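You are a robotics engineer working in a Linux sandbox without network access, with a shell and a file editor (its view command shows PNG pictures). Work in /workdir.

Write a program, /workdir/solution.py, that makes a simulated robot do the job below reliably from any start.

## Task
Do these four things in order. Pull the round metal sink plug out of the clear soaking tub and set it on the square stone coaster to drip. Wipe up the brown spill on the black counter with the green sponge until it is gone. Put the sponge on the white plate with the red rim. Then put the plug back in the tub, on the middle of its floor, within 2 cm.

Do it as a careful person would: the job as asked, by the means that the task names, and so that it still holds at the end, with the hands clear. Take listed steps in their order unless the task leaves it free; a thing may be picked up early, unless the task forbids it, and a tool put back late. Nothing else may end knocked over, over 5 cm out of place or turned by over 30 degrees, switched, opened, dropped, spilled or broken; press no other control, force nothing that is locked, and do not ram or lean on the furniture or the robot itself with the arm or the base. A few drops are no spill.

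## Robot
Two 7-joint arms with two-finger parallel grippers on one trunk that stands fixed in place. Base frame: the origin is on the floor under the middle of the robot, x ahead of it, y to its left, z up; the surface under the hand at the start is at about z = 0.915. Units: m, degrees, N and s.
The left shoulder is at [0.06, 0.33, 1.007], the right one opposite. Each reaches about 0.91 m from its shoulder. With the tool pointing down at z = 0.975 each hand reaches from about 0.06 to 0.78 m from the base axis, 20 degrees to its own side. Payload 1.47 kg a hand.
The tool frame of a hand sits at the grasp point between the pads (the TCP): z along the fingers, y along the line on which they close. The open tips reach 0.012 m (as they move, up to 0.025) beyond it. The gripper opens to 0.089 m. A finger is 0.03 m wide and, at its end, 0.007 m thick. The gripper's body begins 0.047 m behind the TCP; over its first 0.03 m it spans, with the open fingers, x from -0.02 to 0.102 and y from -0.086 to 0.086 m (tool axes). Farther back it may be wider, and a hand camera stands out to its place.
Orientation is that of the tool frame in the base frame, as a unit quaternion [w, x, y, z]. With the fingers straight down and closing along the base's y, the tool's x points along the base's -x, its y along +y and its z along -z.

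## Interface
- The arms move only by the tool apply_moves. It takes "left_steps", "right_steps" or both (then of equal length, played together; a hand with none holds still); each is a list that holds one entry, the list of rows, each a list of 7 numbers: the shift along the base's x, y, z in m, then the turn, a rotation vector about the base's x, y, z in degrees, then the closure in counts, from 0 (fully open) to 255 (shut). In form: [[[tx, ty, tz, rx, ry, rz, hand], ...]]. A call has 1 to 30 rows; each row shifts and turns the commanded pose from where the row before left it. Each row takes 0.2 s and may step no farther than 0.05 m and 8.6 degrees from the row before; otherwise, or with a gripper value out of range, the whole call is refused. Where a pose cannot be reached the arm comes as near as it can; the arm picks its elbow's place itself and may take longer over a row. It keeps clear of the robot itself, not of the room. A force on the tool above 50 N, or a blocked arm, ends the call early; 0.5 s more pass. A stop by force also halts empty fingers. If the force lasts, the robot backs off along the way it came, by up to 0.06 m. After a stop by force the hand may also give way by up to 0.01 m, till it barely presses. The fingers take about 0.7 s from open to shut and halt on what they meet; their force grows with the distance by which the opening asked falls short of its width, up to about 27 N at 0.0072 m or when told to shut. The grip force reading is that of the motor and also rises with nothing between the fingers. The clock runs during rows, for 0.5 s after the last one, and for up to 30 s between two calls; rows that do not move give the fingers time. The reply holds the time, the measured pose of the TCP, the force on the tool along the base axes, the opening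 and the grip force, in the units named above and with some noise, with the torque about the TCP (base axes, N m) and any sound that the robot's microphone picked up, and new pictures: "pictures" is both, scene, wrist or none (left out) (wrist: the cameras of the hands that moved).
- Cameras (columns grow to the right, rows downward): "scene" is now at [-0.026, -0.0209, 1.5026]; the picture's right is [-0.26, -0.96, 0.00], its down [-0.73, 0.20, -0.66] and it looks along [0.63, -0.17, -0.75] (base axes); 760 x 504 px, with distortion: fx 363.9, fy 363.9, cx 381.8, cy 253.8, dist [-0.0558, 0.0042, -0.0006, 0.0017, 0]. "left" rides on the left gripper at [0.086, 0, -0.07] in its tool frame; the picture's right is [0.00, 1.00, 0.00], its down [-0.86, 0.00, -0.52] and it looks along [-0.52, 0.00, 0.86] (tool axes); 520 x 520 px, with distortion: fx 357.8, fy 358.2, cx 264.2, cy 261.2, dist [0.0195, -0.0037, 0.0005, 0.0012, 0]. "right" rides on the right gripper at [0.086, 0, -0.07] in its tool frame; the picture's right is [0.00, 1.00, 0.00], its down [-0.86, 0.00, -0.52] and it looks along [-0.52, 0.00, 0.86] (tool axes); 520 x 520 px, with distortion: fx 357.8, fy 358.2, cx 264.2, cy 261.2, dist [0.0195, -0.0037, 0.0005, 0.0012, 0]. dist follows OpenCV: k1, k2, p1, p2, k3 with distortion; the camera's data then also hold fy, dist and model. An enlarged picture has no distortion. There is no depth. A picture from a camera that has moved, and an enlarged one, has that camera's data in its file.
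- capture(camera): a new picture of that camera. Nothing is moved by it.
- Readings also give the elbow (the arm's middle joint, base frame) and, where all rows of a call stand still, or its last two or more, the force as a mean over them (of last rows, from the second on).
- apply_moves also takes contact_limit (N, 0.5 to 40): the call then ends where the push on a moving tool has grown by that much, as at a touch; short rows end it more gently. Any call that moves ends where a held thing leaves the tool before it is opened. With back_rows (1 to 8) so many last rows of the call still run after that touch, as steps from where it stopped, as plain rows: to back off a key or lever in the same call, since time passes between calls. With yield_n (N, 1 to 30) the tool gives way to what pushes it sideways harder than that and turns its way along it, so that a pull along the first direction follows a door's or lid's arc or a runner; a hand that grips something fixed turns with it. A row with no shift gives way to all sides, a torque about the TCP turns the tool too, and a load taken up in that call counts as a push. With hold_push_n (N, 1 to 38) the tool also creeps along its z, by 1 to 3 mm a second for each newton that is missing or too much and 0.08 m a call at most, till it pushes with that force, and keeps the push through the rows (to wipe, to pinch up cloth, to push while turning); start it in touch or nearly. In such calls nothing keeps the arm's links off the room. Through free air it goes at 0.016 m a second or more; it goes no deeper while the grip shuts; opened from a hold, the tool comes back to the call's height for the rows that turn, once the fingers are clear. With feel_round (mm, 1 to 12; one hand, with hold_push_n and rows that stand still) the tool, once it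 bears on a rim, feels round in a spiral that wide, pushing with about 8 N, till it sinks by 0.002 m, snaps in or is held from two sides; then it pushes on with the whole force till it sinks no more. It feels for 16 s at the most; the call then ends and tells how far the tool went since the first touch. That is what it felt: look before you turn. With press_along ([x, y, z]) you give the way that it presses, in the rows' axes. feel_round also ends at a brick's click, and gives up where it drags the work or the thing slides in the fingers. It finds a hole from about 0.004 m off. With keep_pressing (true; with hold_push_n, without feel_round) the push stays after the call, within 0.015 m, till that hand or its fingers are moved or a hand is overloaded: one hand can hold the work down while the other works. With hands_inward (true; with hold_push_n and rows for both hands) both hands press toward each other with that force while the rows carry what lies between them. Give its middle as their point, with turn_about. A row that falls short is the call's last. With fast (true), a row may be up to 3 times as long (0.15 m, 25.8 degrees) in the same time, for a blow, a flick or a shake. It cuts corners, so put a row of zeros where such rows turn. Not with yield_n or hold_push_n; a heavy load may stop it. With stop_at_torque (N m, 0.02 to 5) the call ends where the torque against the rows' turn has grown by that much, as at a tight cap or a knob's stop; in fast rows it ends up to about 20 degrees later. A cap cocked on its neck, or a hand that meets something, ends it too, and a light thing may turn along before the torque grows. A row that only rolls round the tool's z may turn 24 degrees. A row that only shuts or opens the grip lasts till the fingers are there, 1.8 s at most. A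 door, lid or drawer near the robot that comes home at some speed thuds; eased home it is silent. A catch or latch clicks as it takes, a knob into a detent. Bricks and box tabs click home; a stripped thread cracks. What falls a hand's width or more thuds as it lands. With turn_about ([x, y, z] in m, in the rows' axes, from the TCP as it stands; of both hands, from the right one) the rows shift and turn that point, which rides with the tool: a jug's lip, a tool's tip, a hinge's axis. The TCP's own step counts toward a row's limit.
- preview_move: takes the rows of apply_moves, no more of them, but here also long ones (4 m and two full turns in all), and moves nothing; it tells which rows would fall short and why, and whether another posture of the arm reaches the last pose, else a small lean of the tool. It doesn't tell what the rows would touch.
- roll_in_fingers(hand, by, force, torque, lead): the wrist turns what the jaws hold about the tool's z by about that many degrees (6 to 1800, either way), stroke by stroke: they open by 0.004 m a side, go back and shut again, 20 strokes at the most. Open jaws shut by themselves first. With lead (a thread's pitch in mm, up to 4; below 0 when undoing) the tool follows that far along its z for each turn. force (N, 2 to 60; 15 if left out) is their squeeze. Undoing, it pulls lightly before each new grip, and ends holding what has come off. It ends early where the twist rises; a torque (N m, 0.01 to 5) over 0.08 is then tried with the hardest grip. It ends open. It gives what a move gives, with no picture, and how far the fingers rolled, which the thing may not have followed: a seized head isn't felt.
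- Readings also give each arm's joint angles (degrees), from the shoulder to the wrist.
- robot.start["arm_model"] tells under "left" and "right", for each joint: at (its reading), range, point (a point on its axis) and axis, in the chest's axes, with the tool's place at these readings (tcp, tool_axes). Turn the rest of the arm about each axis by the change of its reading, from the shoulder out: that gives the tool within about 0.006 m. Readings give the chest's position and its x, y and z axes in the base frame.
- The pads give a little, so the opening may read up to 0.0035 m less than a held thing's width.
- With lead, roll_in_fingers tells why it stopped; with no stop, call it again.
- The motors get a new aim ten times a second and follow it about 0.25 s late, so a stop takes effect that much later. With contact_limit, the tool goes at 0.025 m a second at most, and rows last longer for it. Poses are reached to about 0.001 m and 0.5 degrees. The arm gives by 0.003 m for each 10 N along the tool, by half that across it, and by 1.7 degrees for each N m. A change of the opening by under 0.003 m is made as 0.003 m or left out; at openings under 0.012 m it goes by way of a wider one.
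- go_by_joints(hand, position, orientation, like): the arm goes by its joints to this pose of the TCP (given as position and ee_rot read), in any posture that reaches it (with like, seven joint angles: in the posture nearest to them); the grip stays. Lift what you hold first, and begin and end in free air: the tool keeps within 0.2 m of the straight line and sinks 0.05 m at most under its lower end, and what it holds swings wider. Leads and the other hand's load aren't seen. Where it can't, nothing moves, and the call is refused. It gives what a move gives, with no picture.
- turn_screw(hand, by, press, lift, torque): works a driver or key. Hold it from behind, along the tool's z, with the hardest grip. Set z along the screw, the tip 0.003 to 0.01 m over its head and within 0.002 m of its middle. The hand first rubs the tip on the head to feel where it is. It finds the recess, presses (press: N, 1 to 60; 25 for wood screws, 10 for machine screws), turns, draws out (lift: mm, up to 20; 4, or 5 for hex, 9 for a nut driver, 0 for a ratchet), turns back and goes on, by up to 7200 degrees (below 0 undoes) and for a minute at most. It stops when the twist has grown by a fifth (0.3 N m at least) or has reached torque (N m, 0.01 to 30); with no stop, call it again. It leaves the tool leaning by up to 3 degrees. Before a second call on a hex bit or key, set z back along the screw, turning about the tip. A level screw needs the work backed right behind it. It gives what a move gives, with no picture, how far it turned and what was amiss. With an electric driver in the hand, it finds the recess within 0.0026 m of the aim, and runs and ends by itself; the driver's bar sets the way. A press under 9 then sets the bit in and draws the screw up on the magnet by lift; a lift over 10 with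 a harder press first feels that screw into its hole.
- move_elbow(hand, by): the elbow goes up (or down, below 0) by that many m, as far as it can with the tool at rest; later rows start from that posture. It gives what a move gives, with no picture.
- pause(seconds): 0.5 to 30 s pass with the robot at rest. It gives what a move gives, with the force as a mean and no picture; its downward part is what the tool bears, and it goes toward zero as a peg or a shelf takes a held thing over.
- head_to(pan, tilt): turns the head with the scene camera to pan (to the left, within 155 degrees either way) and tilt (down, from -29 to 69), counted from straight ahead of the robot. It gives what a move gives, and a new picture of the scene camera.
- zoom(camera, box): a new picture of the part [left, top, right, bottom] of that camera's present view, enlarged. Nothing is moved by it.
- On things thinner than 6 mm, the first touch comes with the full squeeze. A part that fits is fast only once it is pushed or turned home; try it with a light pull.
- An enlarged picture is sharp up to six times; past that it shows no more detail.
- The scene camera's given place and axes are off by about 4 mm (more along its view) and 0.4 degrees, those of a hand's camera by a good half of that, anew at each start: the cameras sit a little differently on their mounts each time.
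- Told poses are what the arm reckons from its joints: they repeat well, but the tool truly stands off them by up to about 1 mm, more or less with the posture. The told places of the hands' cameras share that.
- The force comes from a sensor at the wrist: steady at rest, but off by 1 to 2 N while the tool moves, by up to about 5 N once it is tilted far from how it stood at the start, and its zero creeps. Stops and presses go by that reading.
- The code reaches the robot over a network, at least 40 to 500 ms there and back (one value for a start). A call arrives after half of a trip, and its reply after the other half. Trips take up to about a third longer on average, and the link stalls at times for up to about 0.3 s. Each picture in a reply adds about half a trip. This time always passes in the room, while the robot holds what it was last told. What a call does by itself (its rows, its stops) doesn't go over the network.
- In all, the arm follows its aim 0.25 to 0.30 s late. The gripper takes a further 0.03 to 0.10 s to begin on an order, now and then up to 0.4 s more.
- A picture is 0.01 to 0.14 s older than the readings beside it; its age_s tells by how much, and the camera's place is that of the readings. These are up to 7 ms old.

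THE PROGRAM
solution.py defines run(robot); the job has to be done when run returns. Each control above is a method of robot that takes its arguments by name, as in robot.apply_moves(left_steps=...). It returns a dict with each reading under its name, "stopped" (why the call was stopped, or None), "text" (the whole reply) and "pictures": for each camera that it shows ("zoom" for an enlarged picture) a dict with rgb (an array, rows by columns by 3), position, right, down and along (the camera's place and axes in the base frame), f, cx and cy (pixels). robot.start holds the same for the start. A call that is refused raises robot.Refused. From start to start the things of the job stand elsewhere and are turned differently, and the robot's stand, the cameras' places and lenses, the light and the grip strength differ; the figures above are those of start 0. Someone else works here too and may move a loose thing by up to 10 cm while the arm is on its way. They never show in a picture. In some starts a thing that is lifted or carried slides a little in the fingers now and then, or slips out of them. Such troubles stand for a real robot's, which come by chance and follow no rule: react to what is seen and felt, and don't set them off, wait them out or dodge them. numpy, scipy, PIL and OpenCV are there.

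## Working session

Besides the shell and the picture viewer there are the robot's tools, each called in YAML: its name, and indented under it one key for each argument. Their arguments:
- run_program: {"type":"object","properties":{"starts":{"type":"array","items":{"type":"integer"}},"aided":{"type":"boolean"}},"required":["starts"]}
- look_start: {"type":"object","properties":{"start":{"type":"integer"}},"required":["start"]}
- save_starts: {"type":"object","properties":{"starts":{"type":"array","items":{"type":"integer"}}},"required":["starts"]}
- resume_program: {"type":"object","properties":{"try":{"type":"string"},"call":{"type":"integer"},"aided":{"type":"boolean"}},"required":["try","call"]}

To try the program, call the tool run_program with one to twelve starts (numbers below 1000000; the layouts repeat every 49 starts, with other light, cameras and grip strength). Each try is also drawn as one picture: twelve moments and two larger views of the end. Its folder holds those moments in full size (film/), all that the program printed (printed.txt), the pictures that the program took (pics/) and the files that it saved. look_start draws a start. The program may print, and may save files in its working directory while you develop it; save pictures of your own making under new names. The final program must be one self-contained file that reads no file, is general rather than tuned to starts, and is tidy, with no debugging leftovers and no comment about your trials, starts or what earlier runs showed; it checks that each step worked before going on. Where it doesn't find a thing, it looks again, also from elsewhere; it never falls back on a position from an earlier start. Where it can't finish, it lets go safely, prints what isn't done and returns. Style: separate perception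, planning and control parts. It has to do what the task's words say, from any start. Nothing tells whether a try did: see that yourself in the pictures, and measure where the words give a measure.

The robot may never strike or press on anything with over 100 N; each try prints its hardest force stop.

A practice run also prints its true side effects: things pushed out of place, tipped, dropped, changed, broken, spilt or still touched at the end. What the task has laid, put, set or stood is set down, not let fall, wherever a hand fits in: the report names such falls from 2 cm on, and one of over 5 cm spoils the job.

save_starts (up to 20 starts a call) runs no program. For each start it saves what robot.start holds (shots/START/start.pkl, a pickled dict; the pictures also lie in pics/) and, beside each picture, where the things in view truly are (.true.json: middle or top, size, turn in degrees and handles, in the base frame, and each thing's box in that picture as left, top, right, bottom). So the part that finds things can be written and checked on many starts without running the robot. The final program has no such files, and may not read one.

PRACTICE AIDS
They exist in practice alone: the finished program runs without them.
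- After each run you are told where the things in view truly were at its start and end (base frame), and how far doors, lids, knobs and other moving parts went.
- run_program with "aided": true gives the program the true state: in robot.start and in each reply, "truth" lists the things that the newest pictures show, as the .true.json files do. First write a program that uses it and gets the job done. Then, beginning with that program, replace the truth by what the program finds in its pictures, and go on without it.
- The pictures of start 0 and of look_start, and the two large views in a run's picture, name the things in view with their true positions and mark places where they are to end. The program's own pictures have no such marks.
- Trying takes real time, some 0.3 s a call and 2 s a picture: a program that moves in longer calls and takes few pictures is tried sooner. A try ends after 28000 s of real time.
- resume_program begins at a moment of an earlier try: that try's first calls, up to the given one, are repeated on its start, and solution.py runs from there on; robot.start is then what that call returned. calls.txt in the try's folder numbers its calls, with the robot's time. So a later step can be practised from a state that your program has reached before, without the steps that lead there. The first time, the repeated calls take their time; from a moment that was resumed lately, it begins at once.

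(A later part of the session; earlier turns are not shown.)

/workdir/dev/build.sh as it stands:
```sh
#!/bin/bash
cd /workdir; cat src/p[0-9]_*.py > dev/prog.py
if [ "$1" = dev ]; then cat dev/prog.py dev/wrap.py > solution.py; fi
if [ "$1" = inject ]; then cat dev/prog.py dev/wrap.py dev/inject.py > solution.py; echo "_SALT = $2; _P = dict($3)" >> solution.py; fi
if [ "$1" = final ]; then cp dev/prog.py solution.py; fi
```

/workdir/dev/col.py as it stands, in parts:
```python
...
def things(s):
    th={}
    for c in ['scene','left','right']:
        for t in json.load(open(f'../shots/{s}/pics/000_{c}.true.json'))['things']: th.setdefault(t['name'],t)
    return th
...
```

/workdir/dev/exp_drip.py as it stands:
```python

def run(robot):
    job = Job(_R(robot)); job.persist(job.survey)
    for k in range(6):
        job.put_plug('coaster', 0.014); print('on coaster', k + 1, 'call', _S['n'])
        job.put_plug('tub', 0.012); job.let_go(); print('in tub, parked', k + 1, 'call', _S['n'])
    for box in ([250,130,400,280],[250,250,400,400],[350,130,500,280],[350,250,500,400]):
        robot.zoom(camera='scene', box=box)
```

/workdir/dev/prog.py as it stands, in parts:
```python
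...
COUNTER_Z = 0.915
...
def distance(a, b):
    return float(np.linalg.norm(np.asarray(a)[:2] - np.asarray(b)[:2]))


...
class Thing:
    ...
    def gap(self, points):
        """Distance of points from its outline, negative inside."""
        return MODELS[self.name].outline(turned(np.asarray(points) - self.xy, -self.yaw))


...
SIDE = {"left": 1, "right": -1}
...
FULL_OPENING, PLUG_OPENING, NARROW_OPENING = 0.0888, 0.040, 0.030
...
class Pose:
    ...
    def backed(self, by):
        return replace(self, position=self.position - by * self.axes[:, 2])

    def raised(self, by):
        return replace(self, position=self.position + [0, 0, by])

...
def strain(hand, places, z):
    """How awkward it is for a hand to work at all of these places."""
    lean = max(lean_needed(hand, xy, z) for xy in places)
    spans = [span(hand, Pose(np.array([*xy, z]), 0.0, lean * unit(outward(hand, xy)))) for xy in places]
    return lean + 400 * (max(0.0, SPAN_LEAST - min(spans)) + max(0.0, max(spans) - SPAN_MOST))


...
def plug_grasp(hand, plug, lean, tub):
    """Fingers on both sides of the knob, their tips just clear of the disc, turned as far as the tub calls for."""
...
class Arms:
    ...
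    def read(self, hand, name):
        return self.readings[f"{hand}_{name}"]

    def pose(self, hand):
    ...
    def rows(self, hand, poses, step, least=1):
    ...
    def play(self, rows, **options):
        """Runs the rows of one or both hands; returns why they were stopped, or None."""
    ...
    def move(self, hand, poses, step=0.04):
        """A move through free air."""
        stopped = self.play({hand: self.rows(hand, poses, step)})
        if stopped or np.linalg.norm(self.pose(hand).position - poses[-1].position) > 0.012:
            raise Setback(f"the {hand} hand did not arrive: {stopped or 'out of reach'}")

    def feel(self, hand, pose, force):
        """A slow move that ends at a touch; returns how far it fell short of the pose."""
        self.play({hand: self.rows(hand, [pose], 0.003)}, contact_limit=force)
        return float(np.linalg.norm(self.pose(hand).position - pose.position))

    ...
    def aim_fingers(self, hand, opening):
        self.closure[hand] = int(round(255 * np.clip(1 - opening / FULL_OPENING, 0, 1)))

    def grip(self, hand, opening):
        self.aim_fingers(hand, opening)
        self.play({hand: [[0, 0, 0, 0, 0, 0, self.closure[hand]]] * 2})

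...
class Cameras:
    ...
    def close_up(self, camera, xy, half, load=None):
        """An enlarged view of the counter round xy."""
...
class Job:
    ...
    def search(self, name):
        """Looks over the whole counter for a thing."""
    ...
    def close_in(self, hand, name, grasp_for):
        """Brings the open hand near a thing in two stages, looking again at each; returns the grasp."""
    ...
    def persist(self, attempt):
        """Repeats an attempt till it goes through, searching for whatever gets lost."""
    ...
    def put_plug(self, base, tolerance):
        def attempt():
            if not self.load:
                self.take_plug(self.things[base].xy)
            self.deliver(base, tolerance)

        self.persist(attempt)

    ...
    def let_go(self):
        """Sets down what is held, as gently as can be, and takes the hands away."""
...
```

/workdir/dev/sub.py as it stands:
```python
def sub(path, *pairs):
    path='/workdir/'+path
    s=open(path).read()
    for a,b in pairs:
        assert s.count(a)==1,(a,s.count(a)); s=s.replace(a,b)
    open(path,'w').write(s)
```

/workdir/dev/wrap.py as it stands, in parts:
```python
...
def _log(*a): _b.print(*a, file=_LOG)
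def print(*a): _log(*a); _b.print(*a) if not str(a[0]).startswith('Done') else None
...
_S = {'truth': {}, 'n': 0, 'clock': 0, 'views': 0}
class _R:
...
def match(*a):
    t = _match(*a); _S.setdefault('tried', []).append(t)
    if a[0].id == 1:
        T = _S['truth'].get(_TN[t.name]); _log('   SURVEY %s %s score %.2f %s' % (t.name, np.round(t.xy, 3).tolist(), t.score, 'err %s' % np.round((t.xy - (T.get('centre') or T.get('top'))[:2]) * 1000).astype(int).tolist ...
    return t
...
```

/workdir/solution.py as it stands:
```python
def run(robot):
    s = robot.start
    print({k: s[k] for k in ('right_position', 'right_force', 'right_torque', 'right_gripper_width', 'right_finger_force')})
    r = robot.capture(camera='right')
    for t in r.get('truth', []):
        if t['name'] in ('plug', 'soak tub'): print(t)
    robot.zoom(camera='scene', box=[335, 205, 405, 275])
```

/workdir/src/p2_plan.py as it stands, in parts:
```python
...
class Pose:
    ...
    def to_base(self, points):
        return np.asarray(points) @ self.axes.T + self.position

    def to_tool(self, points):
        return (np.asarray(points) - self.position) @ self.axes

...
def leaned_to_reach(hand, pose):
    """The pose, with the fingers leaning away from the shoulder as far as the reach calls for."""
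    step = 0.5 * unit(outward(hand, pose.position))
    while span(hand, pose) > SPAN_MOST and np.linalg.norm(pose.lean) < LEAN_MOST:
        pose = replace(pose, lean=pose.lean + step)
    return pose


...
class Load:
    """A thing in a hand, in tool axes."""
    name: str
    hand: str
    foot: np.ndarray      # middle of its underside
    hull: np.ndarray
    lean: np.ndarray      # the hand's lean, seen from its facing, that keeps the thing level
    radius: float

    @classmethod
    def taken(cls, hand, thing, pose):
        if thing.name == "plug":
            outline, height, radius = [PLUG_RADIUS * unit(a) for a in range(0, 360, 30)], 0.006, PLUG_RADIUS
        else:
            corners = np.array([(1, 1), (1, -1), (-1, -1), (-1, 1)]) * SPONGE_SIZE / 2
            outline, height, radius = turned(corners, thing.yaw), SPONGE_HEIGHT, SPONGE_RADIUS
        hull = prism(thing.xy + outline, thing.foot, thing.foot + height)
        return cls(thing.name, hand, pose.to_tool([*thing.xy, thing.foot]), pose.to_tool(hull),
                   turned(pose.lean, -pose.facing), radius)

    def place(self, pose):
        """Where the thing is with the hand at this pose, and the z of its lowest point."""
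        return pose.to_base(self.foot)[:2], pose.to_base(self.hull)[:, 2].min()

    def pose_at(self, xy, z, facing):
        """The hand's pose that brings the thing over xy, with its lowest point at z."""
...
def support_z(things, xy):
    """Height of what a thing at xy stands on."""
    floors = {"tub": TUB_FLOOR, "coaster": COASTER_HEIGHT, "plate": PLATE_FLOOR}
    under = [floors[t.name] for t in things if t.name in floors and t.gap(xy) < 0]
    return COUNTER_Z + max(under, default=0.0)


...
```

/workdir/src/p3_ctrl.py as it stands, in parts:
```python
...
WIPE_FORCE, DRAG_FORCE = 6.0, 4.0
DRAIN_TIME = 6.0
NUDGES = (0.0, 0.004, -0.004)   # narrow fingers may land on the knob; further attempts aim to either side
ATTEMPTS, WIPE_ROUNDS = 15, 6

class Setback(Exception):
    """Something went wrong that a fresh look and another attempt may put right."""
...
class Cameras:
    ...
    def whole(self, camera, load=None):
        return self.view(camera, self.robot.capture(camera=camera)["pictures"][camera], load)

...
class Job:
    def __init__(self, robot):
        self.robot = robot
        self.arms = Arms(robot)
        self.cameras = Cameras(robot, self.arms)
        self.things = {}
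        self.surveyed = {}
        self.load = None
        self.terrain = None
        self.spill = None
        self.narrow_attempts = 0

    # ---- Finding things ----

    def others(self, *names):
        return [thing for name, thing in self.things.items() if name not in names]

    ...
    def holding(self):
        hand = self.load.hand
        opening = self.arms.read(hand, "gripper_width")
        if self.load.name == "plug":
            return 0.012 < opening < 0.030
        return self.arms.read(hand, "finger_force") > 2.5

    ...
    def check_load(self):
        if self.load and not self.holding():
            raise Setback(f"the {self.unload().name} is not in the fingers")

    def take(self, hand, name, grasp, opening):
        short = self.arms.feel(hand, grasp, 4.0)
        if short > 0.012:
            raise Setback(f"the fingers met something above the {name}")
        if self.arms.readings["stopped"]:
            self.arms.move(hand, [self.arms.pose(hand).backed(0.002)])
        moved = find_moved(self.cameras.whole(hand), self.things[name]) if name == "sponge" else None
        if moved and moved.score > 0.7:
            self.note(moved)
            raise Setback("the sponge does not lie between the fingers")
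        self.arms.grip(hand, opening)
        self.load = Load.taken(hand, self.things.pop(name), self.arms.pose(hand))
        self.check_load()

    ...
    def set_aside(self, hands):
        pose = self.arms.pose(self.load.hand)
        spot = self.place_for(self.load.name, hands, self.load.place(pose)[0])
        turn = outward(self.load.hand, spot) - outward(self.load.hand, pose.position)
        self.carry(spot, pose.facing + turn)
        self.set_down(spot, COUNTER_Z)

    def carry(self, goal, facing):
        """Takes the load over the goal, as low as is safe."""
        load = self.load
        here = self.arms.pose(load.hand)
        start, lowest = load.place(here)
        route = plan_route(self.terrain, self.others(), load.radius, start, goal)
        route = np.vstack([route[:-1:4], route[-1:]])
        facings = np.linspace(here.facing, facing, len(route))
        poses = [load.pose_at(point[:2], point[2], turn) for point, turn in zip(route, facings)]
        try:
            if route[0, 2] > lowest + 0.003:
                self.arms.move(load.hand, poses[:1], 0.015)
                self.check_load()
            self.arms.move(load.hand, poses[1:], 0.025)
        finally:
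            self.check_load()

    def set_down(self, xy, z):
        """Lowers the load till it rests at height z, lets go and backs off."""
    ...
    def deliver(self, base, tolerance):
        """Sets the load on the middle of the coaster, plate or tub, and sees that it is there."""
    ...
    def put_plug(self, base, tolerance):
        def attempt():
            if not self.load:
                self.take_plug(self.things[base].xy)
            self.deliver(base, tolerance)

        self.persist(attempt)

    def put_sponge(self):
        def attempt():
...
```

```bash
cd /workdir; cat > dev/t_sag.py <<'E'
import re,glob,collections
out=[]
for f in sorted(glob.glob('runs/0*/log.txt')):
    run=f.split('/')[1]
    if int(run[:3])<9: continue
    z=w=ff=None; base=None; lastplug=None
    for line in open(f):
        m=re.search(r'#(\d+) t(\d+) . n\d+ .*?p\[([-\d.]+), ([-\d.]+), ([-\d.]+)\].* w([\d.]+) ff([\d.]+)',line)
        if m:
            was=w is not None and 0.017<w<0.024 and ff>15
            z,w,ff=float(m[5]),float(m[6]),float(m[7])
            if 0.017<w<0.024 and ff>15 and not was: base=z-(lastplug or 0.932)
        m=re.search(r'truth plug .* -> \[([-\d.]+), ([-\d.]+), ([-\d.]+)\] tilt (\d+)',line)
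        if m:
            pz=float(m[3])
            if w and 0.017<w<0.024 and ff>15 and pz>0.945 and base: out.append((run,round(1000*(z-pz-base)),int(m[4])))
            elif pz<0.945: lastplug=pz
        if 'Done: finding' in line: lastplug=0.932
print(len(out),sorted(collections.Counter(o[1] for o in out).items()))
print([o for o in out if o[1]>3 or o[2]>6])
E
python3 dev/t_sag.py
cat > dev/exp_depth.py <<'E'

def run(robot):
    job = Job(_R(robot)); job.persist(job.survey); A = job.arms
    job.put_plug('coaster', 0.014)
    hand = min(SIDE, key=lambda h: strain(h, [job.things['plug'].xy], 0.96))
    for up in (-0.002, 0.0, 0.004, 0.007, 0.009, 0.011, 0.013, 0.015):
        A.aim_fingers(hand, PLUG_OPENING)
        grasp = job.close_in(hand, 'plug', lambda p: plug_grasp(hand, p, 0.0, job.things['tub']))
        short = A.feel(hand, grasp.raised(up), 3.0); st = bool(A.readings['stopped'])
        A.grip(hand, 0.0); z0 = A.pose(hand).position[2]; w0 = A.read(hand, 'gripper_width')
        job.cameras.close_up(hand, job.things['plug'].xy, 0.06); p0 = _S['truth']['plug']['foot_top_z'][0]
        A.play({hand: A.rows(hand, [A.pose(hand).raised(0.015)], 0.015)})
        job.cameras.close_up(hand, job.things['plug'].xy, 0.06); p1 = _S['truth']['plug']['foot_top_z'][0]
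        print('up %.3f touch %s z %.4f width %.4f -> %.4f plug foot %.3f -> %.3f views %d' % (up, st, z0, w0, A.read(hand, 'gripper_width'), p0, p1, _S['views']))
        A.feel(hand, grasp.raised(up), 3.0); A.grip(hand, PLUG_OPENING); A.move(hand, [A.pose(hand).backed(0.08)])
    job.let_go()
E
dev/build.sh dev; cat dev/exp_depth.py >> solution.py
```

```text
220 [(-71, 1), (-7, 1), (-6, 11), (-5, 14), (-4, 1), (-3, 1), (-2, 5), (-1, 97), (0, 61), (1, 5), (2, 1), (3, 2), (4, 8), (5, 3), (6, 5), (7, 3), (21, 1)]
[('011_start19', 4, 4), ('011_start28', 4, 0), ('012_start50', 6, 0), ('013_start109', 6, 1), ('013_start124', 7, 3), ('026_start57', 7, 0), ('026_start57', 4, 0), ('026_start57', 5, 0), ('026_start57', 5, 0), ('029_start57', 6, 0), ('029_start57', 7, 1), ('029_start57', 4, 0), ('029_start57', 4, 0), ('029_start57', 6, 0), ('029_start57', 5, 0), ('029_start57', 4, 0), ('029_start57', 21, 1), ('029_start57', 6, 1), ('031_start1013', 4, 0), ('031_start996', 4, 5)]
```

run_program:
  starts: [0]
  aided: true

```text
start 0: the program ran to its end; ended at 216 s after 128 calls; force stops 0; side effects: none; picture: runs/036_start0/film.png
truly, at the start (base frame, m): plug middle [0.639, 0.07, 0.932], turned -90.0 degrees; travertine coaster middle [0.344, 0.127, 0.919], turned -8.0 degrees; green sponge middle [0.68, 0.28, 0.93]; side plate middle [0.321, -0.147, 0.925], turned 28.0 degrees; soak tub top [0.639, 0.07, 0.919], turned -90.0 degrees; soaking tub middle [0.639, 0.07, 0.945], turned -90.0 degrees; nut dish middle [0.679, -0.16, 0.938], turned -90.0 degrees; pecan in its shell middle [0.545, -0.335, 0.931], turned -90.0 degrees; pecan in its shell middle [0.545, -0.367, 0.931], turned -83.0 degrees
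truly, at the end (base frame, m): plug middle [0.348, 0.121, 0.937], turned -105.0 degrees; travertine coaster middle [0.344, 0.127, 0.919], turned -8.0 degrees; green sponge middle [0.68, 0.28, 0.93]; side plate middle [0.321, -0.147, 0.925], turned 28.0 degrees
truly, parts that move: citrus press lever turns from 0 (shut) to 92 (open) degrees: 0 at the start, 0 to 0 on the way, 0 at the end; pecan cracker lever turns from 0 (shut) to 92 (open) degrees: 0 at the start, 0 to 0 on the way, 0 at the end
up -0.002 touch False z 0.9564 width 0.0200 -> 0.0200 plug foot 0.924 -> 0.938 views 12
up 0.000 touch False z 0.9580 width 0.0200 -> 0.0200 plug foot 0.924 -> 0.939 views 16
up 0.004 touch False z 0.9624 width 0.0204 -> 0.0204 plug foot 0.924 -> 0.939 views 20
up 0.007 touch False z 0.9644 width 0.0204 -> 0.0204 plug foot 0.924 -> 0.939 views 24
up 0.009 touch False z 0.9655 width 0.0204 -> 0.0204 plug foot 0.924 -> 0.939 views 28
up 0.011 touch False z 0.9682 width 0.0204 -> 0.0204 plug foot 0.924 -> 0.940 views 32
up 0.013 touch False z 0.9712 width 0.0204 -> 0.0204 plug foot 0.924 -> 0.939 views 36
up 0.015 touch False z 0.9729 width 0.0204 -> 0.0204 plug foot 0.924 -> 0.938 views 40
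```

```bash
cd /workdir; cat > solution.py <<'E'
def show(robot, tag, s):
    r = robot.capture(camera='right')
    p = [t for t in r['truth'] if t['name'] == 'plug']
    print(tag, 't', s['clock'], 'z', s['right_position'][2], 'F', s['right_force'], 'w', s['right_gripper_width'], s['right_finger_force'], [(t['centre'], t['yaw'], t['tilt']) for t in p], s['stopped'])
def run(robot):
    show(robot, 'start', robot.start)
    for k in range(6):
        show(robot, 'hold', robot.pause(seconds=1.0))
    for k in range(4):
        show(robot, 'lift', robot.apply_moves(right_steps=[[[0, 0, 0.01, 0, 0, 0, 255]]]))
E
```

```text
(no output)
```

resume_program:
  try: "032_start48"
  call: 22
  aided: true

```text
start 48: the program ran to its end; ended at 66 s after 21 calls; force stops 0; side effects: utility sink drain plug is still touched; picture: runs/037_start48/film.png
truly, at the start (base frame, m): plug middle [0.429, 0.02, 0.932], turned -90.0 degrees; travertine coaster middle [0.256, 0.221, 0.919], turned -37.0 degrees; green sponge middle [0.68, 0.23, 0.93]; side plate middle [0.27, -0.19, 0.925], turned 178.0 degrees; soak tub top [0.429, 0.02, 0.919], turned -90.0 degrees; soaking tub middle [0.429, 0.02, 0.945], turned -90.0 degrees; nut dish middle [0.469, -0.21, 0.938], turned -90.0 degrees; pecan in its shell middle [0.545, -0.385, 0.931], turned -90.0 degrees
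truly, at the end (base frame, m): plug middle [0.434, 0.049, 1.013], turned -93.0 degrees; travertine coaster middle [0.256, 0.221, 0.919], turned -37.0 degrees; green sponge middle [0.68, 0.23, 0.93]; side plate middle [0.27, -0.19, 0.925], turned 178.0 degrees; soak tub top [0.429, 0.02, 0.919], turned -90.0 degrees; soaking tub middle [0.429, 0.02, 0.945], turned -90.0 degrees; nut dish middle [0.469, -0.21, 0.938], turned -90.0 degrees
start t 51.7 z 0.9927 F [0.1, -0.2, -0.4] w 0.0201 26.4 [([0.434, 0.049, 0.973], -93.0, 0)] None
hold t 53.5 z 0.9927 F [0.0, -0.2, -0.4] w 0.0201 26.6 [([0.434, 0.049, 0.972], -93.0, 0)] None
hold t 55.2 z 0.9926 F [0.0, -0.1, -0.5] w 0.0201 27.3 [([0.434, 0.049, 0.972], -93.0, 0)] None
hold t 57.0 z 0.9927 F [0.0, -0.1, -0.6] w 0.0201 27.2 [([0.434, 0.049, 0.972], -93.0, 0)] None
hold t 58.7 z 0.9926 F [0.0, -0.2, -0.4] w 0.0201 27.0 [([0.434, 0.049, 0.972], -93.0, 0)] None
hold t 60.5 z 0.9926 F [0.1, -0.2, -0.5] w 0.0201 27.2 [([0.434, 0.049, 0.972], -93.0, 0)] None
hold t 62.3 z 0.9927 F [0.0, -0.1, -0.4] w 0.0201 27.3 [([0.434, 0.049, 0.972], -93.0, 0)] None
lift t 63.2 z 1.0026 F [0.0, -0.2, -0.5] w 0.0201 27.1 [([0.434, 0.049, 0.982], -93.0, 0)] None
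lift t 64.2 z 1.0127 F [0.1, -0.1, -0.5] w 0.0201 27.3 [([0.434, 0.048, 0.993], -93.0, 0)] None
lift t 65.2 z 1.0227 F [0.2, -0.1, -0.5] w 0.0201 27.2 [([0.434, 0.048, 1.003], -93.0, 0)] None
lift t 66.1 z 1.0335 F [0.0, 0.0, -0.7] w 0.0201 27.1 [([0.434, 0.049, 1.013], -93.0, 0)] None
```

```bash
cd /workdir; cp -r src src_bak5; cd dev; python3 - <<'E'
from sub import sub
sub('src/p2_plan.py',
("""    radius: float

    @classmethod
    def taken""", """    radius: float
    seat: np.ndarray = None   # where the hand's camera saw it just after the grasp

    @classmethod
    def taken"""))
sub('src/p3_ctrl.py',
("DRAIN_TIME = 6.0\n", "DRAIN_TIME = 6.0\nHIGH_Z = COUNTER_Z + 0.052      # a load is lifted above this only on a sound grip\n"),
("ATTEMPTS, WIPE_ROUNDS = 15, 6", "ATTEMPTS, WIPE_ROUNDS, REGRIPS = 20, 6, 5"),
("""        self.narrow_attempts = 0

    # ---- Finding""", """        self.narrow_attempts = self.regrips = 0

    # ---- Finding"""),
("""    def take(self, hand, name, grasp, opening):""",
'''    def seat(self):
        """Where the hand's camera sees the held plug, in tool axes; the place shifts when the plug slides."""
        pose = self.arms.pose(self.load.hand)
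        foot = pose.to_base(self.load.foot)
        plug = match(self.cameras.whole(self.load.hand), "plug", foot[2], foot[:2] - 0.014, foot[:2] + 0.014)
        return pose.to_tool([*plug.xy, foot[2]])

    def check_seat(self):
        """Sets down a plug that has slid in the fingers, for a new grip."""
        self.check_load()
        load = self.load
        if load.seat is None or self.regrips >= REGRIPS or distance(self.seat(), load.seat) < 0.0025:
            return
        self.regrips += 1
        xy = load.place(self.arms.pose(load.hand))[0]
        if self.things["tub"].gap(xy) < 0:
            self.set_down(xy, support_z(self.others(), xy))
        else:
            self.set_aside({load.hand})
        raise Setback("the plug has slid in the fingers")

    def take(self, hand, name, grasp, opening):'''),
("""        self.narrow_attempts = 0
        if tub.gap""", """        self.narrow_attempts = 0
        self.load.seat = self.seat()
        if tub.gap"""),
("""        hand = self.load.hand
        try:
            self.arms.move(hand, [leaned_to_reach(hand, self.arms.pose(hand).raised(0.04))], 0.01)
""", """        load, tub = self.load, self.things["tub"]
        here = self.arms.pose(load.hand)
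        poses = [load.pose_at(xy, tub.foot + 0.043, here.facing) for xy in (load.place(here)[0], tub.xy)]
        try:
            self.arms.move(load.hand, poses, 0.01)
"""),
("""        try:
            if route[0, 2] > lowest + 0.003:
                self.arms.move(load.hand, poses[:1], 0.015)
                self.check_load()
            self.arms.move(load.hand, poses[1:], 0.025)
        finally:
""", """        high = np.flatnonzero(route[:, 2] > HIGH_Z)
        climb = high[0] if len(high) and lowest < HIGH_Z else None
        cuts = sorted({0, 1, climb or 0, len(poses)})
        try:
            for first, end in zip(cuts, cuts[1:]):
                if first == climb:
                    self.check_seat()
                if first or route[0, 2] > lowest + 0.003:
                    self.arms.move(load.hand, poses[first:end], 0.025 if first else 0.015)
                    self.check_load()
        finally:
"""),
("""            self.deliver(base, tolerance)

        self.persist(attempt)
""", """            self.deliver(base, tolerance)

        self.regrips = 0
        self.persist(attempt)
"""))
E
cat >> wrap.py <<'E'

_seat = Job.seat
def _se(self):
    _S['tried'] = []; s = _seat(self); T = _S['truth'].get('plug'); pose = self.arms.pose(self.load.hand)
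    true = pose.to_tool(T['centre']) if T else np.zeros(3)
    if self.load.seat is None: _S['seat0'] = true
    _log('   SEAT v%d score %.2f seen %s shift %s true shift %s tilt %s' % (_S['views'], _S['tried'][-1].score, np.round(1000 * (s - self.load.foot), 1).tolist(), None if self.load.seat is None else round(1000 * distance(s, self.load.seat), 1), np.round(1000 * (true - _S['seat0'])).tolist(), T and T.get('tilt')))
    return s
Job.seat = _se
E
cd ..; sed -i 's/range(6)/range(3)/' dev/exp_drip.py; dev/build.sh dev; python3 dev/lint.py; cat dev/exp_drip.py >> solution.py; sed -n '/def carry/,/def set_down/p' src/p3_ctrl.py
```

```text
undefined {}
unused ['run']
odd attrs []
long [] 1507 lines
    def carry(self, goal, facing):
        """Takes the load over the goal, as low as is safe."""
        load = self.load
        here = self.arms.pose(load.hand)
        start, lowest = load.place(here)
        route = plan_route(self.terrain, self.others(), load.radius, start, goal)
        route = np.vstack([route[:-1:4], route[-1:]])
        facings = np.linspace(here.facing, facing, len(route))
        poses = [load.pose_at(point[:2], point[2], turn) for point, turn in zip(route, facings)]
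        high = np.flatnonzero(route[:, 2] > HIGH_Z)
        climb = high[0] if len(high) and lowest < HIGH_Z else None
        cuts = sorted({0, 1, climb or 0, len(poses)})
        try:
            for first, end in zip(cuts, cuts[1:]):
                if first == climb:
                    self.check_seat()
                if first or route[0, 2] > lowest + 0.003:
                    self.arms.move(load.hand, poses[first:end], 0.025 if first else 0.015)
                    self.check_load()
        finally:
            self.check_load()

    def set_down(self, xy, z):
```

run_program:
  starts: [57,48,46,327,996,1013,124,50]
  aided: true

```text
start 57: the program ran to its end; ended at 675 s after 373 calls; force stops 0; side effects: none; picture: runs/038_start57/film.png
truly, at the start (base frame, m): plug middle [0.648, 0.07, 0.932], turned -90.0 degrees; travertine coaster middle [0.272, 0.144, 0.919], turned 155.0 degrees; green sponge middle [0.68, 0.28, 0.93]; side plate middle [0.333, -0.11, 0.925], turned -146.0 degrees; soak tub top [0.648, 0.07, 0.919], turned -90.0 degrees; pecan in its shell middle [0.545, -0.463, 0.931], turned -82.0 degrees; pecan in its shell middle [0.545, -0.495, 0.931], turned -94.0 degrees; pecan in its shell middle [0.545, -0.431, 0.931], turned -92.0 degrees; pecan in its shell middle [0.545, -0.527, 0.931], turned -94.0 degrees; pecan in its shell middle [0.545, -0.399, 0.931], turned -96.0 degrees; pecan in its shell middle [0.545, -0.559, 0.931], turned -82.0 degrees; pecan in its shell middle [0.545, -0.367, 0.931], turned -83.0 degrees; pecan in its shell middle [0.545, -0.335, 0.931], turned -90.0 degrees; wooden fruit tray middle [0.6, -0.45, 0.932], turned -90.0 degrees; orange half middle [0.635, -0.443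, 0.939], turned -90.0 degrees; orange half middle [0.635, -0.531, 0.939], turned -90.0 degrees
truly, at the end (base frame, m): plug middle [0.648, 0.065, 0.932], turned -97.0 degrees; travertine coaster middle [0.272, 0.144, 0.919], turned 155.0 degrees; green sponge middle [0.68, 0.28, 0.93]; side plate middle [0.333, -0.11, 0.925], turned -146.0 degrees; soak tub top [0.648, 0.069, 0.919], turned -90.0 degrees
truly, parts that move: citrus press lever turns from 0 (shut) to 92 (open) degrees: 0 at the start, 0 to 0 on the way, 0 at the end; pecan cracker lever turns from 0 (shut) to 92 (open) degrees: 0 at the start, 0 to 0 on the way, 0 at the end
Trying again: the plug has slid in the fingers.
Trying again: the plug has slid in the fingers.
Trying again: the plug has slid in the fingers.
on coaster 1 call 70
Trying again: the plug has slid in the fingers.
in tub, parked 1 call 105
Trying again: the plug has slid in the fingers.
Trying again: the plug has slid in the fingers.
Trying again: the plug has slid in the fingers.
Trying again: the plug has slid in the fingers.
Trying again: the plug has slid in the fingers.
on coaster 2 call 199
Trying again: the plug has slid in the fingers.
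in tub, parked 2 call 234
Trying again: the plug has slid in the fingers.
Trying again: the plug has slid in the fingers.
Trying again: the plug has slid in the fingers.
Trying again: the plug has slid in the fingers.
Trying again: the plug has slid in the fingers.
on coaster 3 call 334
Trying again: the plug has slid in the fingers.
in tub, parked 3 call 369

start 48: the program ran to its end; ended at 495 s after 268 calls; force stops 0; side effects: none; picture: runs/038_start48/film.png
truly, at the start (base frame, m): plug middle [0.429, 0.02, 0.932], turned -90.0 degrees; travertine coaster middle [0.256, 0.221, 0.919], turned -37.0 degrees; green sponge middle [0.68, 0.23, 0.93]; side plate middle [0.27, -0.19, 0.925], turned 178.0 degrees; soak tub top [0.429, 0.02, 0.919], turned -90.0 degrees; soaking tub middle [0.429, 0.02, 0.945], turned -90.0 degrees; nut dish middle [0.469, -0.21, 0.938], turned -90.0 degrees; pecan in its shell middle [0.545, -0.385, 0.931], turned -90.0 degrees
truly, at the end (base frame, m): plug middle [0.431, 0.019, 0.932], turned -67.0 degrees; travertine coaster middle [0.256, 0.221, 0.919], turned -37.0 degrees; green sponge middle [0.68, 0.23, 0.93]; side plate middle [0.27, -0.19, 0.925], turned 178.0 degrees; soak tub top [0.43, 0.019, 0.919], turned -90.0 degrees
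on coaster 1 call 28
in tub, parked 1 call 48
Trying again: the plug has slid in the fingers.
Trying again: the plug has slid in the fingers.
Trying again: the plug has slid in the fingers.
on coaster 2 call 113
Trying again: the plug has slid in the fingers.
in tub, parked 2 call 150
Trying again: the plug has slid in the fingers.
Trying again: the plug has slid in the fingers.
Trying again: the plug has slid in the fingers.
Trying again: the plug has slid in the fingers.
Trying again: the plug has slid in the fingers.
on coaster 3 call 244
in tub, parked 3 call 264

start 46: the program ran to its end; ended at 511 s after 257 calls; force stops 0; side effects: none; picture: runs/038_start46/film.png
truly, at the start (base frame, m): plug middle [0.652, 0.02, 0.932], turned -90.0 degrees; travertine coaster middle [0.362, 0.047, 0.919], turned 112.0 degrees; green sponge middle [0.78, 0.23, 0.93]; side plate middle [0.37, -0.249, 0.925], turned -150.0 degrees; soak tub top [0.652, 0.02, 0.919], turned -90.0 degrees; soaking tub middle [0.652, 0.02, 0.945], turned -90.0 degrees
truly, at the end (base frame, m): plug middle [0.65, 0.019, 0.932], turned -116.0 degrees; travertine coaster middle [0.361, 0.046, 0.919], turned 111.0 degrees; green sponge middle [0.78, 0.23, 0.93]; side plate middle [0.37, -0.249, 0.925], turned -150.0 degrees; soak tub top [0.652, 0.02, 0.919], turned -90.0 degrees
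on coaster 1 call 25
in tub, parked 1 call 45
Trying again: the plug has slid in the fingers.
Trying again: the plug has slid in the fingers.
Trying again: the plug has slid in the fingers.
on coaster 2 call 110
Trying again: the plug has slid in the fingers.
Trying again: the plug is not in the fingers.
in tub, parked 2 call 155
Trying again: the plug has slid in the fingers.
Trying again: the plug is not in the fingers.
on coaster 3 call 203
Trying again: the plug is not in the fingers.
Trying again: the plug has slid in the fingers.
in tub, parked 3 call 253

start 327: the program ran to its end; ended at 319 s after 170 calls; force stops 0; side effects: none; picture: runs/038_start327/film.png
truly, at the start (base frame, m): plug middle [0.731, 0.07, 0.932], turned -90.0 degrees; travertine coaster middle [0.465, 0.055, 0.919], turned -64.0 degrees; green sponge middle [0.88, 0.28, 0.93]; side plate middle [0.521, -0.204, 0.925], turned -57.0 degrees
truly, at the end (base frame, m): plug middle [0.731, 0.071, 0.932], turned -93.0 degrees; travertine coaster middle [0.465, 0.055, 0.919], turned -64.0 degrees; green sponge middle [0.88, 0.28, 0.93]; side plate middle [0.521, -0.204, 0.925], turned -57.0 degrees
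Trying again: the plug is not in the fingers.
on coaster 1 call 38
in tub, parked 1 call 58
on coaster 2 call 78
Trying again: the plug is not in the fingers.
Trying again: the plug is not in the fingers.
in tub, parked 2 call 126
on coaster 3 call 146
in tub, parked 3 call 166

start 996: the program ran to its end; ended at 561 s after 309 calls; force stops 0; side effects: none; picture: runs/038_start996/film.png
truly, at the start (base frame, m): plug middle [0.653, 0.02, 0.932], turned -90.0 degrees; travertine coaster middle [0.269, 0.121, 0.919], turned 111.0 degrees; green sponge middle [0.73, 0.23, 0.93]; side plate middle [0.333, -0.126, 0.925], turned 110.0 degrees; soak tub top [0.653, 0.02, 0.919], turned -90.0 degrees; soaking tub middle [0.653, 0.02, 0.945], turned -90.0 degrees; nut dish middle [0.693, -0.21, 0.938], turned -90.0 degrees; pecan in its shell middle [0.595, -0.385, 0.931], turned -90.0 degrees
truly, at the end (base frame, m): plug middle [0.651, 0.022, 0.932], turned -99.0 degrees; travertine coaster middle [0.27, 0.121, 0.919], turned 111.0 degrees; green sponge middle [0.73, 0.23, 0.93]; side plate middle [0.333, -0.126, 0.925], turned 110.0 degrees; soak tub top [0.653, 0.021, 0.919], turned -90.0 degrees
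truly, parts that move: citrus press lever turns from 0 (shut) to 92 (open) degrees: 0 at the start, 0 to 0 on the way, 0 at the end; pecan cracker lever turns from 0 (shut) to 92 (open) degrees: 0 at the start, 0 to 0 on the way, 0 at the end
Trying again: the plug has slid in the fingers.
Trying again: the plug has slid in the fingers.
on coaster 1 call 55
Trying again: the plug has slid in the fingers.
in tub, parked 1 call 90
Trying again: the plug has slid in the fingers.
Trying again: the plug has slid in the fingers.
Trying again: the plug has slid in the fingers.
Trying again: the plug has slid in the fingers.
on coaster 2 call 170
in tub, parked 2 call 190
Trying again: the plug has slid in the fingers.
Trying again: the plug has slid in the fingers.
Trying again: the plug has slid in the fingers.
Trying again: the plug has slid in the fingers.
on coaster 3 call 270
Trying again: the plug has slid in the fingers.
in tub, parked 3 call 305

start 1013: the program ran to its end; ended at 244 s after 129 calls; force stops 0; side effects: none; picture: runs/038_start1013/film.png
truly, at the start (base frame, m): plug middle [0.731, 0.07, 0.932], turned -90.0 degrees; travertine coaster middle [0.465, 0.055, 0.919], turned -64.0 degrees; green sponge middle [0.88, 0.28, 0.93]; side plate middle [0.521, -0.204, 0.925], turned -57.0 degrees; soak tub top [0.731, 0.07, 0.919], turned -90.0 degrees
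truly, at the end (base frame, m): plug middle [0.732, 0.065, 0.932], turned -93.0 degrees; travertine coaster middle [0.465, 0.054, 0.919], turned -64.0 degrees; green sponge middle [0.88, 0.28, 0.93]; side plate middle [0.521, -0.204, 0.925], turned -57.0 degrees; soak tub top [0.731, 0.07, 0.919], turned -90.0 degrees
on coaster 1 call 25
in tub, parked 1 call 45
on coaster 2 call 65
in tub, parked 2 call 85
on coaster 3 call 105
in tub, parked 3 call 125

start 124: the program ran to its end; ended at 653 s after 334 calls; force stops 0; side effects: none; picture: runs/038_start124/film.png
truly, at the start (base frame, m): plug middle [0.556, 0.02, 0.932], turned -90.0 degrees; travertine coaster middle [0.319, 0.125, 0.919], turned -47.0 degrees; green sponge middle [0.78, 0.23, 0.93]; side plate middle [0.361, -0.333, 0.925], turned 86.0 degrees; soak tub top [0.556, 0.02, 0.919], turned -90.0 degrees; soaking tub middle [0.556, 0.02, 0.945], turned -90.0 degrees; nut dish middle [0.596, -0.21, 0.938], turned -90.0 degrees; pecan in its shell middle [0.645, -0.385, 0.931], turned -90.0 degrees
truly, at the end (base frame, m): plug middle [0.554, 0.019, 0.932], turned -102.0 degrees; travertine coaster middle [0.319, 0.125, 0.919], turned -47.0 degrees; green sponge middle [0.78, 0.23, 0.93]; side plate middle [0.361, -0.333, 0.925], turned 86.0 degrees
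Trying again: the plug has slid in the fingers.
Trying again: the plug has slid in the fingers.
on coaster 1 call 57
Trying again: the plug has slid in the fingers.
in tub, parked 1 call 92
Trying again: the plug has slid in the fingers.
Trying again: the plug has slid in the fingers.
Trying again: the plug has slid in the fingers.
Trying again: the plug is not in the fingers.
on coaster 2 call 166
Trying again: the plug has slid in the fingers.
in tub, parked 2 call 201
Trying again: the plug has slid in the fingers.
Trying again: the plug has slid in the fingers.
Trying again: the plug has slid in the fingers.
Trying again: the plug has slid in the fingers.
Trying again: the plug has slid in the fingers.
on coaster 3 call 295
Trying again: the plug has slid in the fingers.
in tub, parked 3 call 330

start 50: the program ran to its end; ended at 591 s after 337 calls; force stops 0; side effects: none; picture: runs/038_start50/film.png
truly, at the start (base frame, m): plug middle [0.633, 0.02, 0.932], turned -90.0 degrees; travertine coaster middle [0.343, 0.053, 0.919], turned -67.0 degrees; green sponge middle [0.68, 0.23, 0.93]; side plate middle [0.421, -0.178, 0.925], turned 49.0 degrees; soak tub top [0.633, 0.02, 0.919], turned -90.0 degrees; soaking tub middle [0.633, 0.02, 0.945], turned -90.0 degrees
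truly, at the end (base frame, m): plug middle [0.632, 0.021, 0.932], turned -103.0 degrees; travertine coaster middle [0.343, 0.053, 0.919], turned -67.0 degrees; green sponge middle [0.68, 0.23, 0.93]; side plate middle [0.421, -0.178, 0.925], turned 49.0 degrees
truly, parts that move: citrus press lever turns from 0 (shut) to 92 (open) degrees: 0 at the start, 0 to 0 on the way, 0 at the end; pecan cracker lever turns from 0 (shut) to 92 (open) degrees: 0 at the start, 0 to 0 on the way, 0 at the end
Trying again: the plug has slid in the fingers.
Trying again: the plug has slid in the fingers.
Trying again: the plug has slid in the fingers.
Trying again: the plug has slid in the fingers.
Trying again: the plug has slid in the fingers.
on coaster 1 call 99
Trying again: the plug has slid in the fingers.
in tub, parked 1 call 134
Trying again: the plug has slid in the fingers.
on coaster 2 call 169
Trying again: the plug has slid in the fingers.
in tub, parked 2 call 204
Trying again: the plug has slid in the fingers.
Trying again: the plug has slid in the fingers.
Trying again: the plug has slid in the fingers.
Trying again: the plug has slid in the fingers.
Trying again: the plug has slid in the fingers.
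on coaster 3 call 298
Trying again: the plug has slid in the fingers.
in tub, parked 3 call 333
```

```bash
cd /workdir; python3 - <<'E'
import re,glob,collections,numpy as np
rows=[]
for f in sorted(glob.glob('runs/038_*/log.txt')):
    last=''
    for l in open(f):
        if l.startswith('  #'): last=l
        m=re.search(r'SEAT v(\d+) score ([-\d.]+) seen (\[.*?\]) shift (\S+) true shift (\[.*?\]) tilt (\S+)',l)
        if m:
            z=float(re.search(r'p\[[^,]+, [^,]+, ([\d.]+)\]',last)[1])
            rows.append((f.split('/')[1][9:],int(m[1]),float(m[2]),eval(m[3]),eval(m[4]),eval(m[5]),m[6],z))
ref=[r for r in rows if r[4] is None]; chk=[r for r in rows if r[4] is not None]
print('refs',len(ref),'score',np.percentile([r[2] for r in ref],[0,10,50,90]),'checks',len(chk),np.percentile([r[2] for r in chk],[0,10,50,90]))
slid=[r for r in chk if np.linalg.norm(r[5])>2.5]; firm=[r for r in chk if np.linalg.norm(r[5])<=2.5]
print('truly slid',len(slid),'seen',sorted(r[4] for r in slid))
print('true dz',sorted(r[5][2] for r in slid))
print('firm',len(firm),'seen',sorted(r[4] for r in firm))
print('missed',[r for r in slid if r[4]<2.5]); print('false',[r for r in firm if r[4]>=2.5])
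for name,sel in (('tub',lambda r:r[7]>0.988),('low',lambda r:r[7]<=0.988)):
    c=[r for r in chk if sel(r)]; print(name,len(c),sum(np.linalg.norm(r[5])>2.5 for r in c))
E
grep -H "the held" runs/038*/log.txt | grep -v NOTE | sed 's/runs\///; s/\/log.txt//' | cut -c1-150; python3 dev/t_sag.py | tail -2 | cut -c1-600
```

```text
refs 125 score [0.13  0.214 0.4   0.5  ] checks 113 [0.23  0.262 0.34  0.43 ]
truly slid 9 seen [0.4, 0.9, 2.7, 3.7, 5.0, 5.3, 6.7, 7.7, 13.5]
true dz [3.0, 4.0, 4.0, 4.0, 5.0, 5.0, 8.0, 9.0, 10.0]
firm 104 seen [0.0, 0.0, 0.0, 0.0, 0.0, 0.0, 0.0, 0.1, 0.7, 0.7, 0.7, 0.7, 0.7, 0.7, 0.8, 0.9, 1.0, 1.1, 1.1, 1.4, 1.5, 1.7, 1.7, 1.7, 1.7, 1.7, 1.7, 1.9, 2.0, 2.1, 2.1, 2.1, 2.1, 2.1, 2.2, 2.2, 2.3, 2.3, 2.4, 2.4, 2.4, 2.7, 2.7, 2.7, 2.7, 2.7, 2.7, 2.7, 2.7, 2.7, 2.7, 2.7, 2.7, 2.7, 2.7, 2.7, 2.7, 2.7, 2.7, 3.2, 3.2, 3.2, 3.2, 3.2, 3.4, 3.4, 3.4, 3.4, 3.4, 3.7, 3.7, 3.7, 3.8, 3.8, 3.8, 4.0, 4.0, 4.0, 4.0, 4.2, 4.2, 4.3, 4.4, 4.6, 4.6, 4.7, 4.8, 8.1, 8.8, 9.9, 11.2, 12.1, 12.2, 12.7, 12.7, 12.8, 13.5, 13.7, 13.8, 13.9, 13.9, 14.2, 15.0, 28.3]
missed [('1013', 43, 0.42, [1.0, 2.0, 0.2], 0.9, [-2.0, 1.0, 8.0], '6', 0.9734), ('48', 16, 0.31, [0.8, 1.2, 0.0], 0.4, [-0.0, 0.0, 4.0], '0', 0.9722)]
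false [('124', 9, 0.31, [2.9, -1.0, 0.0], 4.0, [0.0, 0.0, 1.0], '0', 0.9921), ('124', 14, 0.3, [2.7, 0.1, -0.0], 2.7, [0.0, 1.0, 0.0], '0', 0.9908), ('124', 26, 0.26, [0.3, -2.1, 0.0], 4.6, [-1.0, -0.0, 0.0], '0', 0.9722), ('124', 38, 0.35, [3.3, -0.3, -0.0], 4.0, [0.0, -0.0, 0.0], '0', 0.9927), ('124', 43, 0.34, [4.0, -0.7, 0.0], 3.8, [-0.0, -1.0, 0.0], '0', 0.9921), ('124', 48, 0.33, [2.7, 0.1, 0.0], 3.4, [0.0, 0.0, 0.0], '0', 0.9926), ('124', 63, 0.26, [-0.7, -2.3, -0.0], 8.1, [0.0, -0.0, 0.0], '0', 0.9731), ('124', 75, 0.36, [2.9, -1.0, 0.0], 3.4, [-0.0, 0.0, 0.0], '0', 0.9934), ('124', 80, 0.32, [2.3, -0.5, 0.0], 2.7, [0.0, 0.0, -0.0], '0', 0.9916), ('124', 85, 0.31, [3.1, 0.7, 0.0], 4.0, [-0.0, 0.0, 1.0], '0', 0.9925), ('124', 90, 0.3, [3.7, 0.3, 0.0], 4.7, [0.0, -0.0, 1.0], '0', 0.9915), ('124', 95, 0.34, [3.3, -0.3, 0.0], 4.0, [1.0, 0.0, 1.0], '0', 0.9922), ('124', 106, 0.28, [0.4, -2.1, -0.0], 3.8, [-1.0, -0.0, 0.0], '0', 0.9728), ('46', 22, 0.35, [4.0, -0.4, -0.0], 3.8, [1.0, 1.0, 0.0], '0', 0.9925), ('46', 27, 0.35, [2.3, -0.4, -0.0], 3.2, [-0.0, 1.0, 0.0], '0', 0.9916), ('46', 32, 0.37, [3.4, -0.0, -0.0], 4.4, [1.0, -0.0, 0.0], '0', 0.9914), ('46', 44, 0.28, [-1.3, -1.8, -0.0], 4.3, [-0.0, 0.0, 1.0], '0', 0.9731), ('46', 60, 0.36, [3.0, -0.7, 0.0], 2.7, [-1.0, -0.0, 0.0], '0', 0.9922), ('46', 83, 0.26, [-2.3, 0.6, 0.0], 11.2, [1.0, -1.0, -0.0], '6', 0.982), ('48', 23, 0.36, [3.2, 2.0, 0.0], 4.8, [1.0, 1.0, 0.0], '0', 0.9922), ('48', 28, 0.37, [3.2, 2.0, -0.0], 4.2, [0.0, -0.0, 0.0], '0', 0.992), ('48', 33, 0.37, [3.2, 1.0, 0.0], 3.7, [0.0, -0.0, -0.0], '0', 0.9919), ('48', 45, 0.31, [-0.2, 1.0, -0.0], 9.9, [-1.0, -0.0, -1.0], '1', 0.9723), ('48', 57, 0.34, [2.7, 1.5, 0.0], 4.2, [-0.0, -0.0, 1.0], '0', 0.9926), ('48', 62, 0.34, [3.2, 2.0, 0.0], 3.7, [-1.0, 0.0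, 0.0], '0', 0.9911), ('48', 67, 0.35, [2.2, 2.0, 0.0], 2.7, [0.0, -0.0, 0.0], '0', 0.9919), ('48', 77, 0.35, [2.2, 1.0, -0.0], 2.7, [-0.0, 1.0, -0.0], '1', 0.9925), ('50', 8, 0.35, [2.6, -1.4, -0.0], 2.7, [-0.0, -0.0, 1.0], '1', 0.9909), ('50', 13, 0.36, [2.6, -1.4, -0.0], 2.7, [1.0, -0.0, 1.0], '0', 0.9931), ('50', 18, 0.34, [2.3, -2.1, 0.0], 2.7, [-0.0, -1.0, 0.0], '0', 0.9918), ('50', 23, 0.35, [2.6, -1.4, -0.0], 2.7, [-1.0, -1.0, 1.0], '0', 0.9915), ('50', 28, 0.34, [2.3, -2.1, 0.0], 2.7, [0.0, -0.0, 1.0], '0', 0.9903), ('50', 39, 0.23, [-0.1, -2.7, 0.0], 13.9, [0.0, -0.0, 1.0], '0', 0.9717), ('50', 51, 0.35, [2.6, -1.4, -0.0], 2.7, [-0.0, 0.0, 0.0], '1', 0.9918), ('50', 75, 0.37, [1.9, -2.7, -0.0], 2.7, [-0.0, 0.0, 1.0], '0', 0.9907), ('50', 85, 0.36, [2.6, -1.4, 0.0], 2.7, [-0.0, 1.0, 0.0], '0', 0.9903), ('50', 90, 0.36, [3.3, -1.8, -0.0], 3.4, [1.0, 0.0, 0.0], '0', 0.9906), ('50', 95, 0.34, [2.6, -1.4, 0.0], 3.2, [1.0, -0.0, 1.0], '0', 0.9909), ('50', 106, 0.25, [-0.5, -3.3, 0.0], 13.9, [-0.0, 1.0, 0.0], '0', 0.9726), ('57', 8, 0.33, [3.3, 1.8, -0.0], 12.7, [-0.0, -0.0, 1.0], '0', 0.9919), ('57', 13, 0.31, [3.0, -0.5, 0.0], 12.1, [0.0, -1.0, 0.0], '0', 0.9914), ('57', 18, 0.29, [2.7, -1.2, 0.0], 8.8, [-0.0, -0.0, 0.0], '0', 0.9923), ('57', 30, 0.25, [-0.4, -0.6, 0.0], 14.2, [-0.0, 1.0, 0.0], '0', 0.9713), ('57', 47, 0.31, [2.6, 2.1, 0.0], 12.2, [-1.0, 0.0, 0.0], '0', 0.9919), ('57', 52, 0.34, [2.3, 1.4, -0.0], 3.4, [-0.0, 0.0, 0.0], '0', 0.9902), ('57', 57, 0.23, [19.3, 4.4, -0.0], 28.3, [-1.0, -0.0, 0.0], '0', 0.9925), ('57', 62, 0.31, [3.7, 0.8, 0.0], 13.5, [-1.0, 1.0, 1.0], '0', 0.9918), ('57', 73, 0.28, [-0.0, 0.0, 0.0], 13.8, [-0.0, 1.0, 1.0], '0', 0.9722), ('57', 87, 0.32, [3.3, 0.7, 0.0], 3.7, [0.0, 0.0, 0.0], '0', 0.991), ('57', 92, 0.35, [3.4, 0.2, 0.0],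 15.0, [1.0, -0.0, 1.0], '0', 0.9924), ('57', 97, 0.33, [3.4, 0.1, -0.0], 12.8, [0.0, 0.0, 1.0], '0', 0.9911), ('57', 102, 0.31, [2.7, 0.4, -0.0], 4.6, [0.0, -0.0, 0.0], '0', 0.9912), ('57', 118, 0.29, [0.4, 0.6, -0.0], 13.7, [0.0, 0.0, 1.0], '0', 0.9731), ('996', 8, 0.43, [3.0, -2.4, 0.0], 3.2, [-0.0, 0.0, 0.0], '0', 0.9909), ('996', 13, 0.42, [2.3, -2.0, 0.0], 2.7, [0.0, 0.0, 0.0], '0', 0.9916), ('996', 37, 0.42, [3.0, -2.4, -0.0], 2.7, [-0.0, 0.0, 1.0], '0', 0.9921), ('996', 42, 0.42, [2.0, -2.7, 0.0], 2.7, [1.0, -0.0, 0.0], '0', 0.9914), ('996', 47, 0.41, [3.0, -2.4, 0.0], 2.7, [0.0, -0.0, 0.0], '0', 0.991), ('996', 52, 0.42, [2.6, -3.1, -0.0], 3.2, [-0.0, -0.0, 0.0], '0', 0.9923), ('996', 71, 0.39, [1.7, -3.4, -0.0], 3.2, [-0.0, -1.0, 1.0], '0', 0.9922), ('996', 76, 0.42, [2.7, -3.0, -0.0], 2.7, [0.0, -0.0, 0.0], '0', 0.9925), ('996', 81, 0.42, [3.0, -2.4, 0.0], 3.4, [-0.0, 0.0, 0.0], '0', 0.9913), ('996', 98, 0.29, [-0.2, -1.7, 0.0], 12.7, [0.0, 1.0, 1.0], '0', 0.9728)]
tub 75 5
low 38 4
038_start124:  #146 t300 l n5  p[0.5546, 0.0196, 0.9933] F[0.4, -0.1, -0.1] w0.0000 ff21.5 q4 85 q7 4 el[0.2, 0.26, 1.26] STOP stopped in row 5 (left 
038_start327:  #18 t44 l n3  p[0.7247, 0.0743, 1.0375] F[0.7, -0.4, 0.8] w0.0000 ff21.3 q4 47 q7 -0 el[0.28, 0.24, 1.18] STOP stopped in row 3 (left h
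038_start327:  #89 t177 l n7  p[0.5467, 0.0688, 0.9839] F[0.6, -0.2, 0.3] w0.0000 ff22.5 q4 106 q7 -1 el[0.15, 0.29, 1.29] STOP stopped in row 5 (left
038_start327:  #102 t194 l n5  p[0.5854, 0.0748, 0.9763] F[0.7, -0.6, 0.5] w0.0000 ff22.8 q4 99 q7 -1 el[0.18, 0.28, 1.28] STOP stopped in row 5 (left
038_start46:  #136 t289 l n2  p[0.511, 0.0294, 0.9718] F[0.0, -0.1, -0.1] w0.0000 ff19.4 q4 99 q7 2 el[0.17, 0.27, 1.28] STOP stopped in row 2 (left h
038_start46:  #186 t399 l n1  p[0.3635, 0.0459, 0.9829] F[0.2, -0.5, -0.4] w0.0000 ff22.9 q4 126 q7 -3 el[0.04, 0.32, 1.3] STOP stopped in row 1 (left
038_start46:  #214 t441 l n8  p[0.4706, 0.0455, 0.9813] F[0.2, -0.2, -0.2] w0.0000 ff18.9 q4 108 q7 -1 el[0.13, 0.29, 1.29] STOP stopped in row 6 (lef
302 [(-71, 1), (-10, 1), (-9, 1), (-7, 1), (-6, 18), (-5, 21), (-4, 2), (-3, 2), (-2, 7), (-1, 116), (0, 83), (1, 7), (2, 3), (3, 4), (4, 11), (5, 7), (6, 7), (7, 5), (9, 3), (10, 1), (21, 1)]
[('011_start19', 4, 4), ('011_start28', 4, 0), ('012_start50', 6, 0), ('013_start109', 6, 1), ('013_start124', 7, 3), ('026_start57', 7, 0), ('026_start57', 4, 0), ('026_start57', 5, 0), ('026_start57', 5, 0), ('029_start57', 6, 0), ('029_start57', 7, 1), ('029_start57', 4, 0), ('029_start57', 4, 0), ('029_start57', 6, 0), ('029_start57', 5, 0), ('029_start57', 4, 0), ('029_start57', 21, 1), ('029_start57', 6, 1), ('031_start1013', 4, 0), ('031_start996', 4, 5), ('038_start1013', 6, 0), ('038_start1013', 9, 1), ('038_start1013', -9, 10), ('038_start46', 5, 0), ('038_start46', 5, 3), ('038_star
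```

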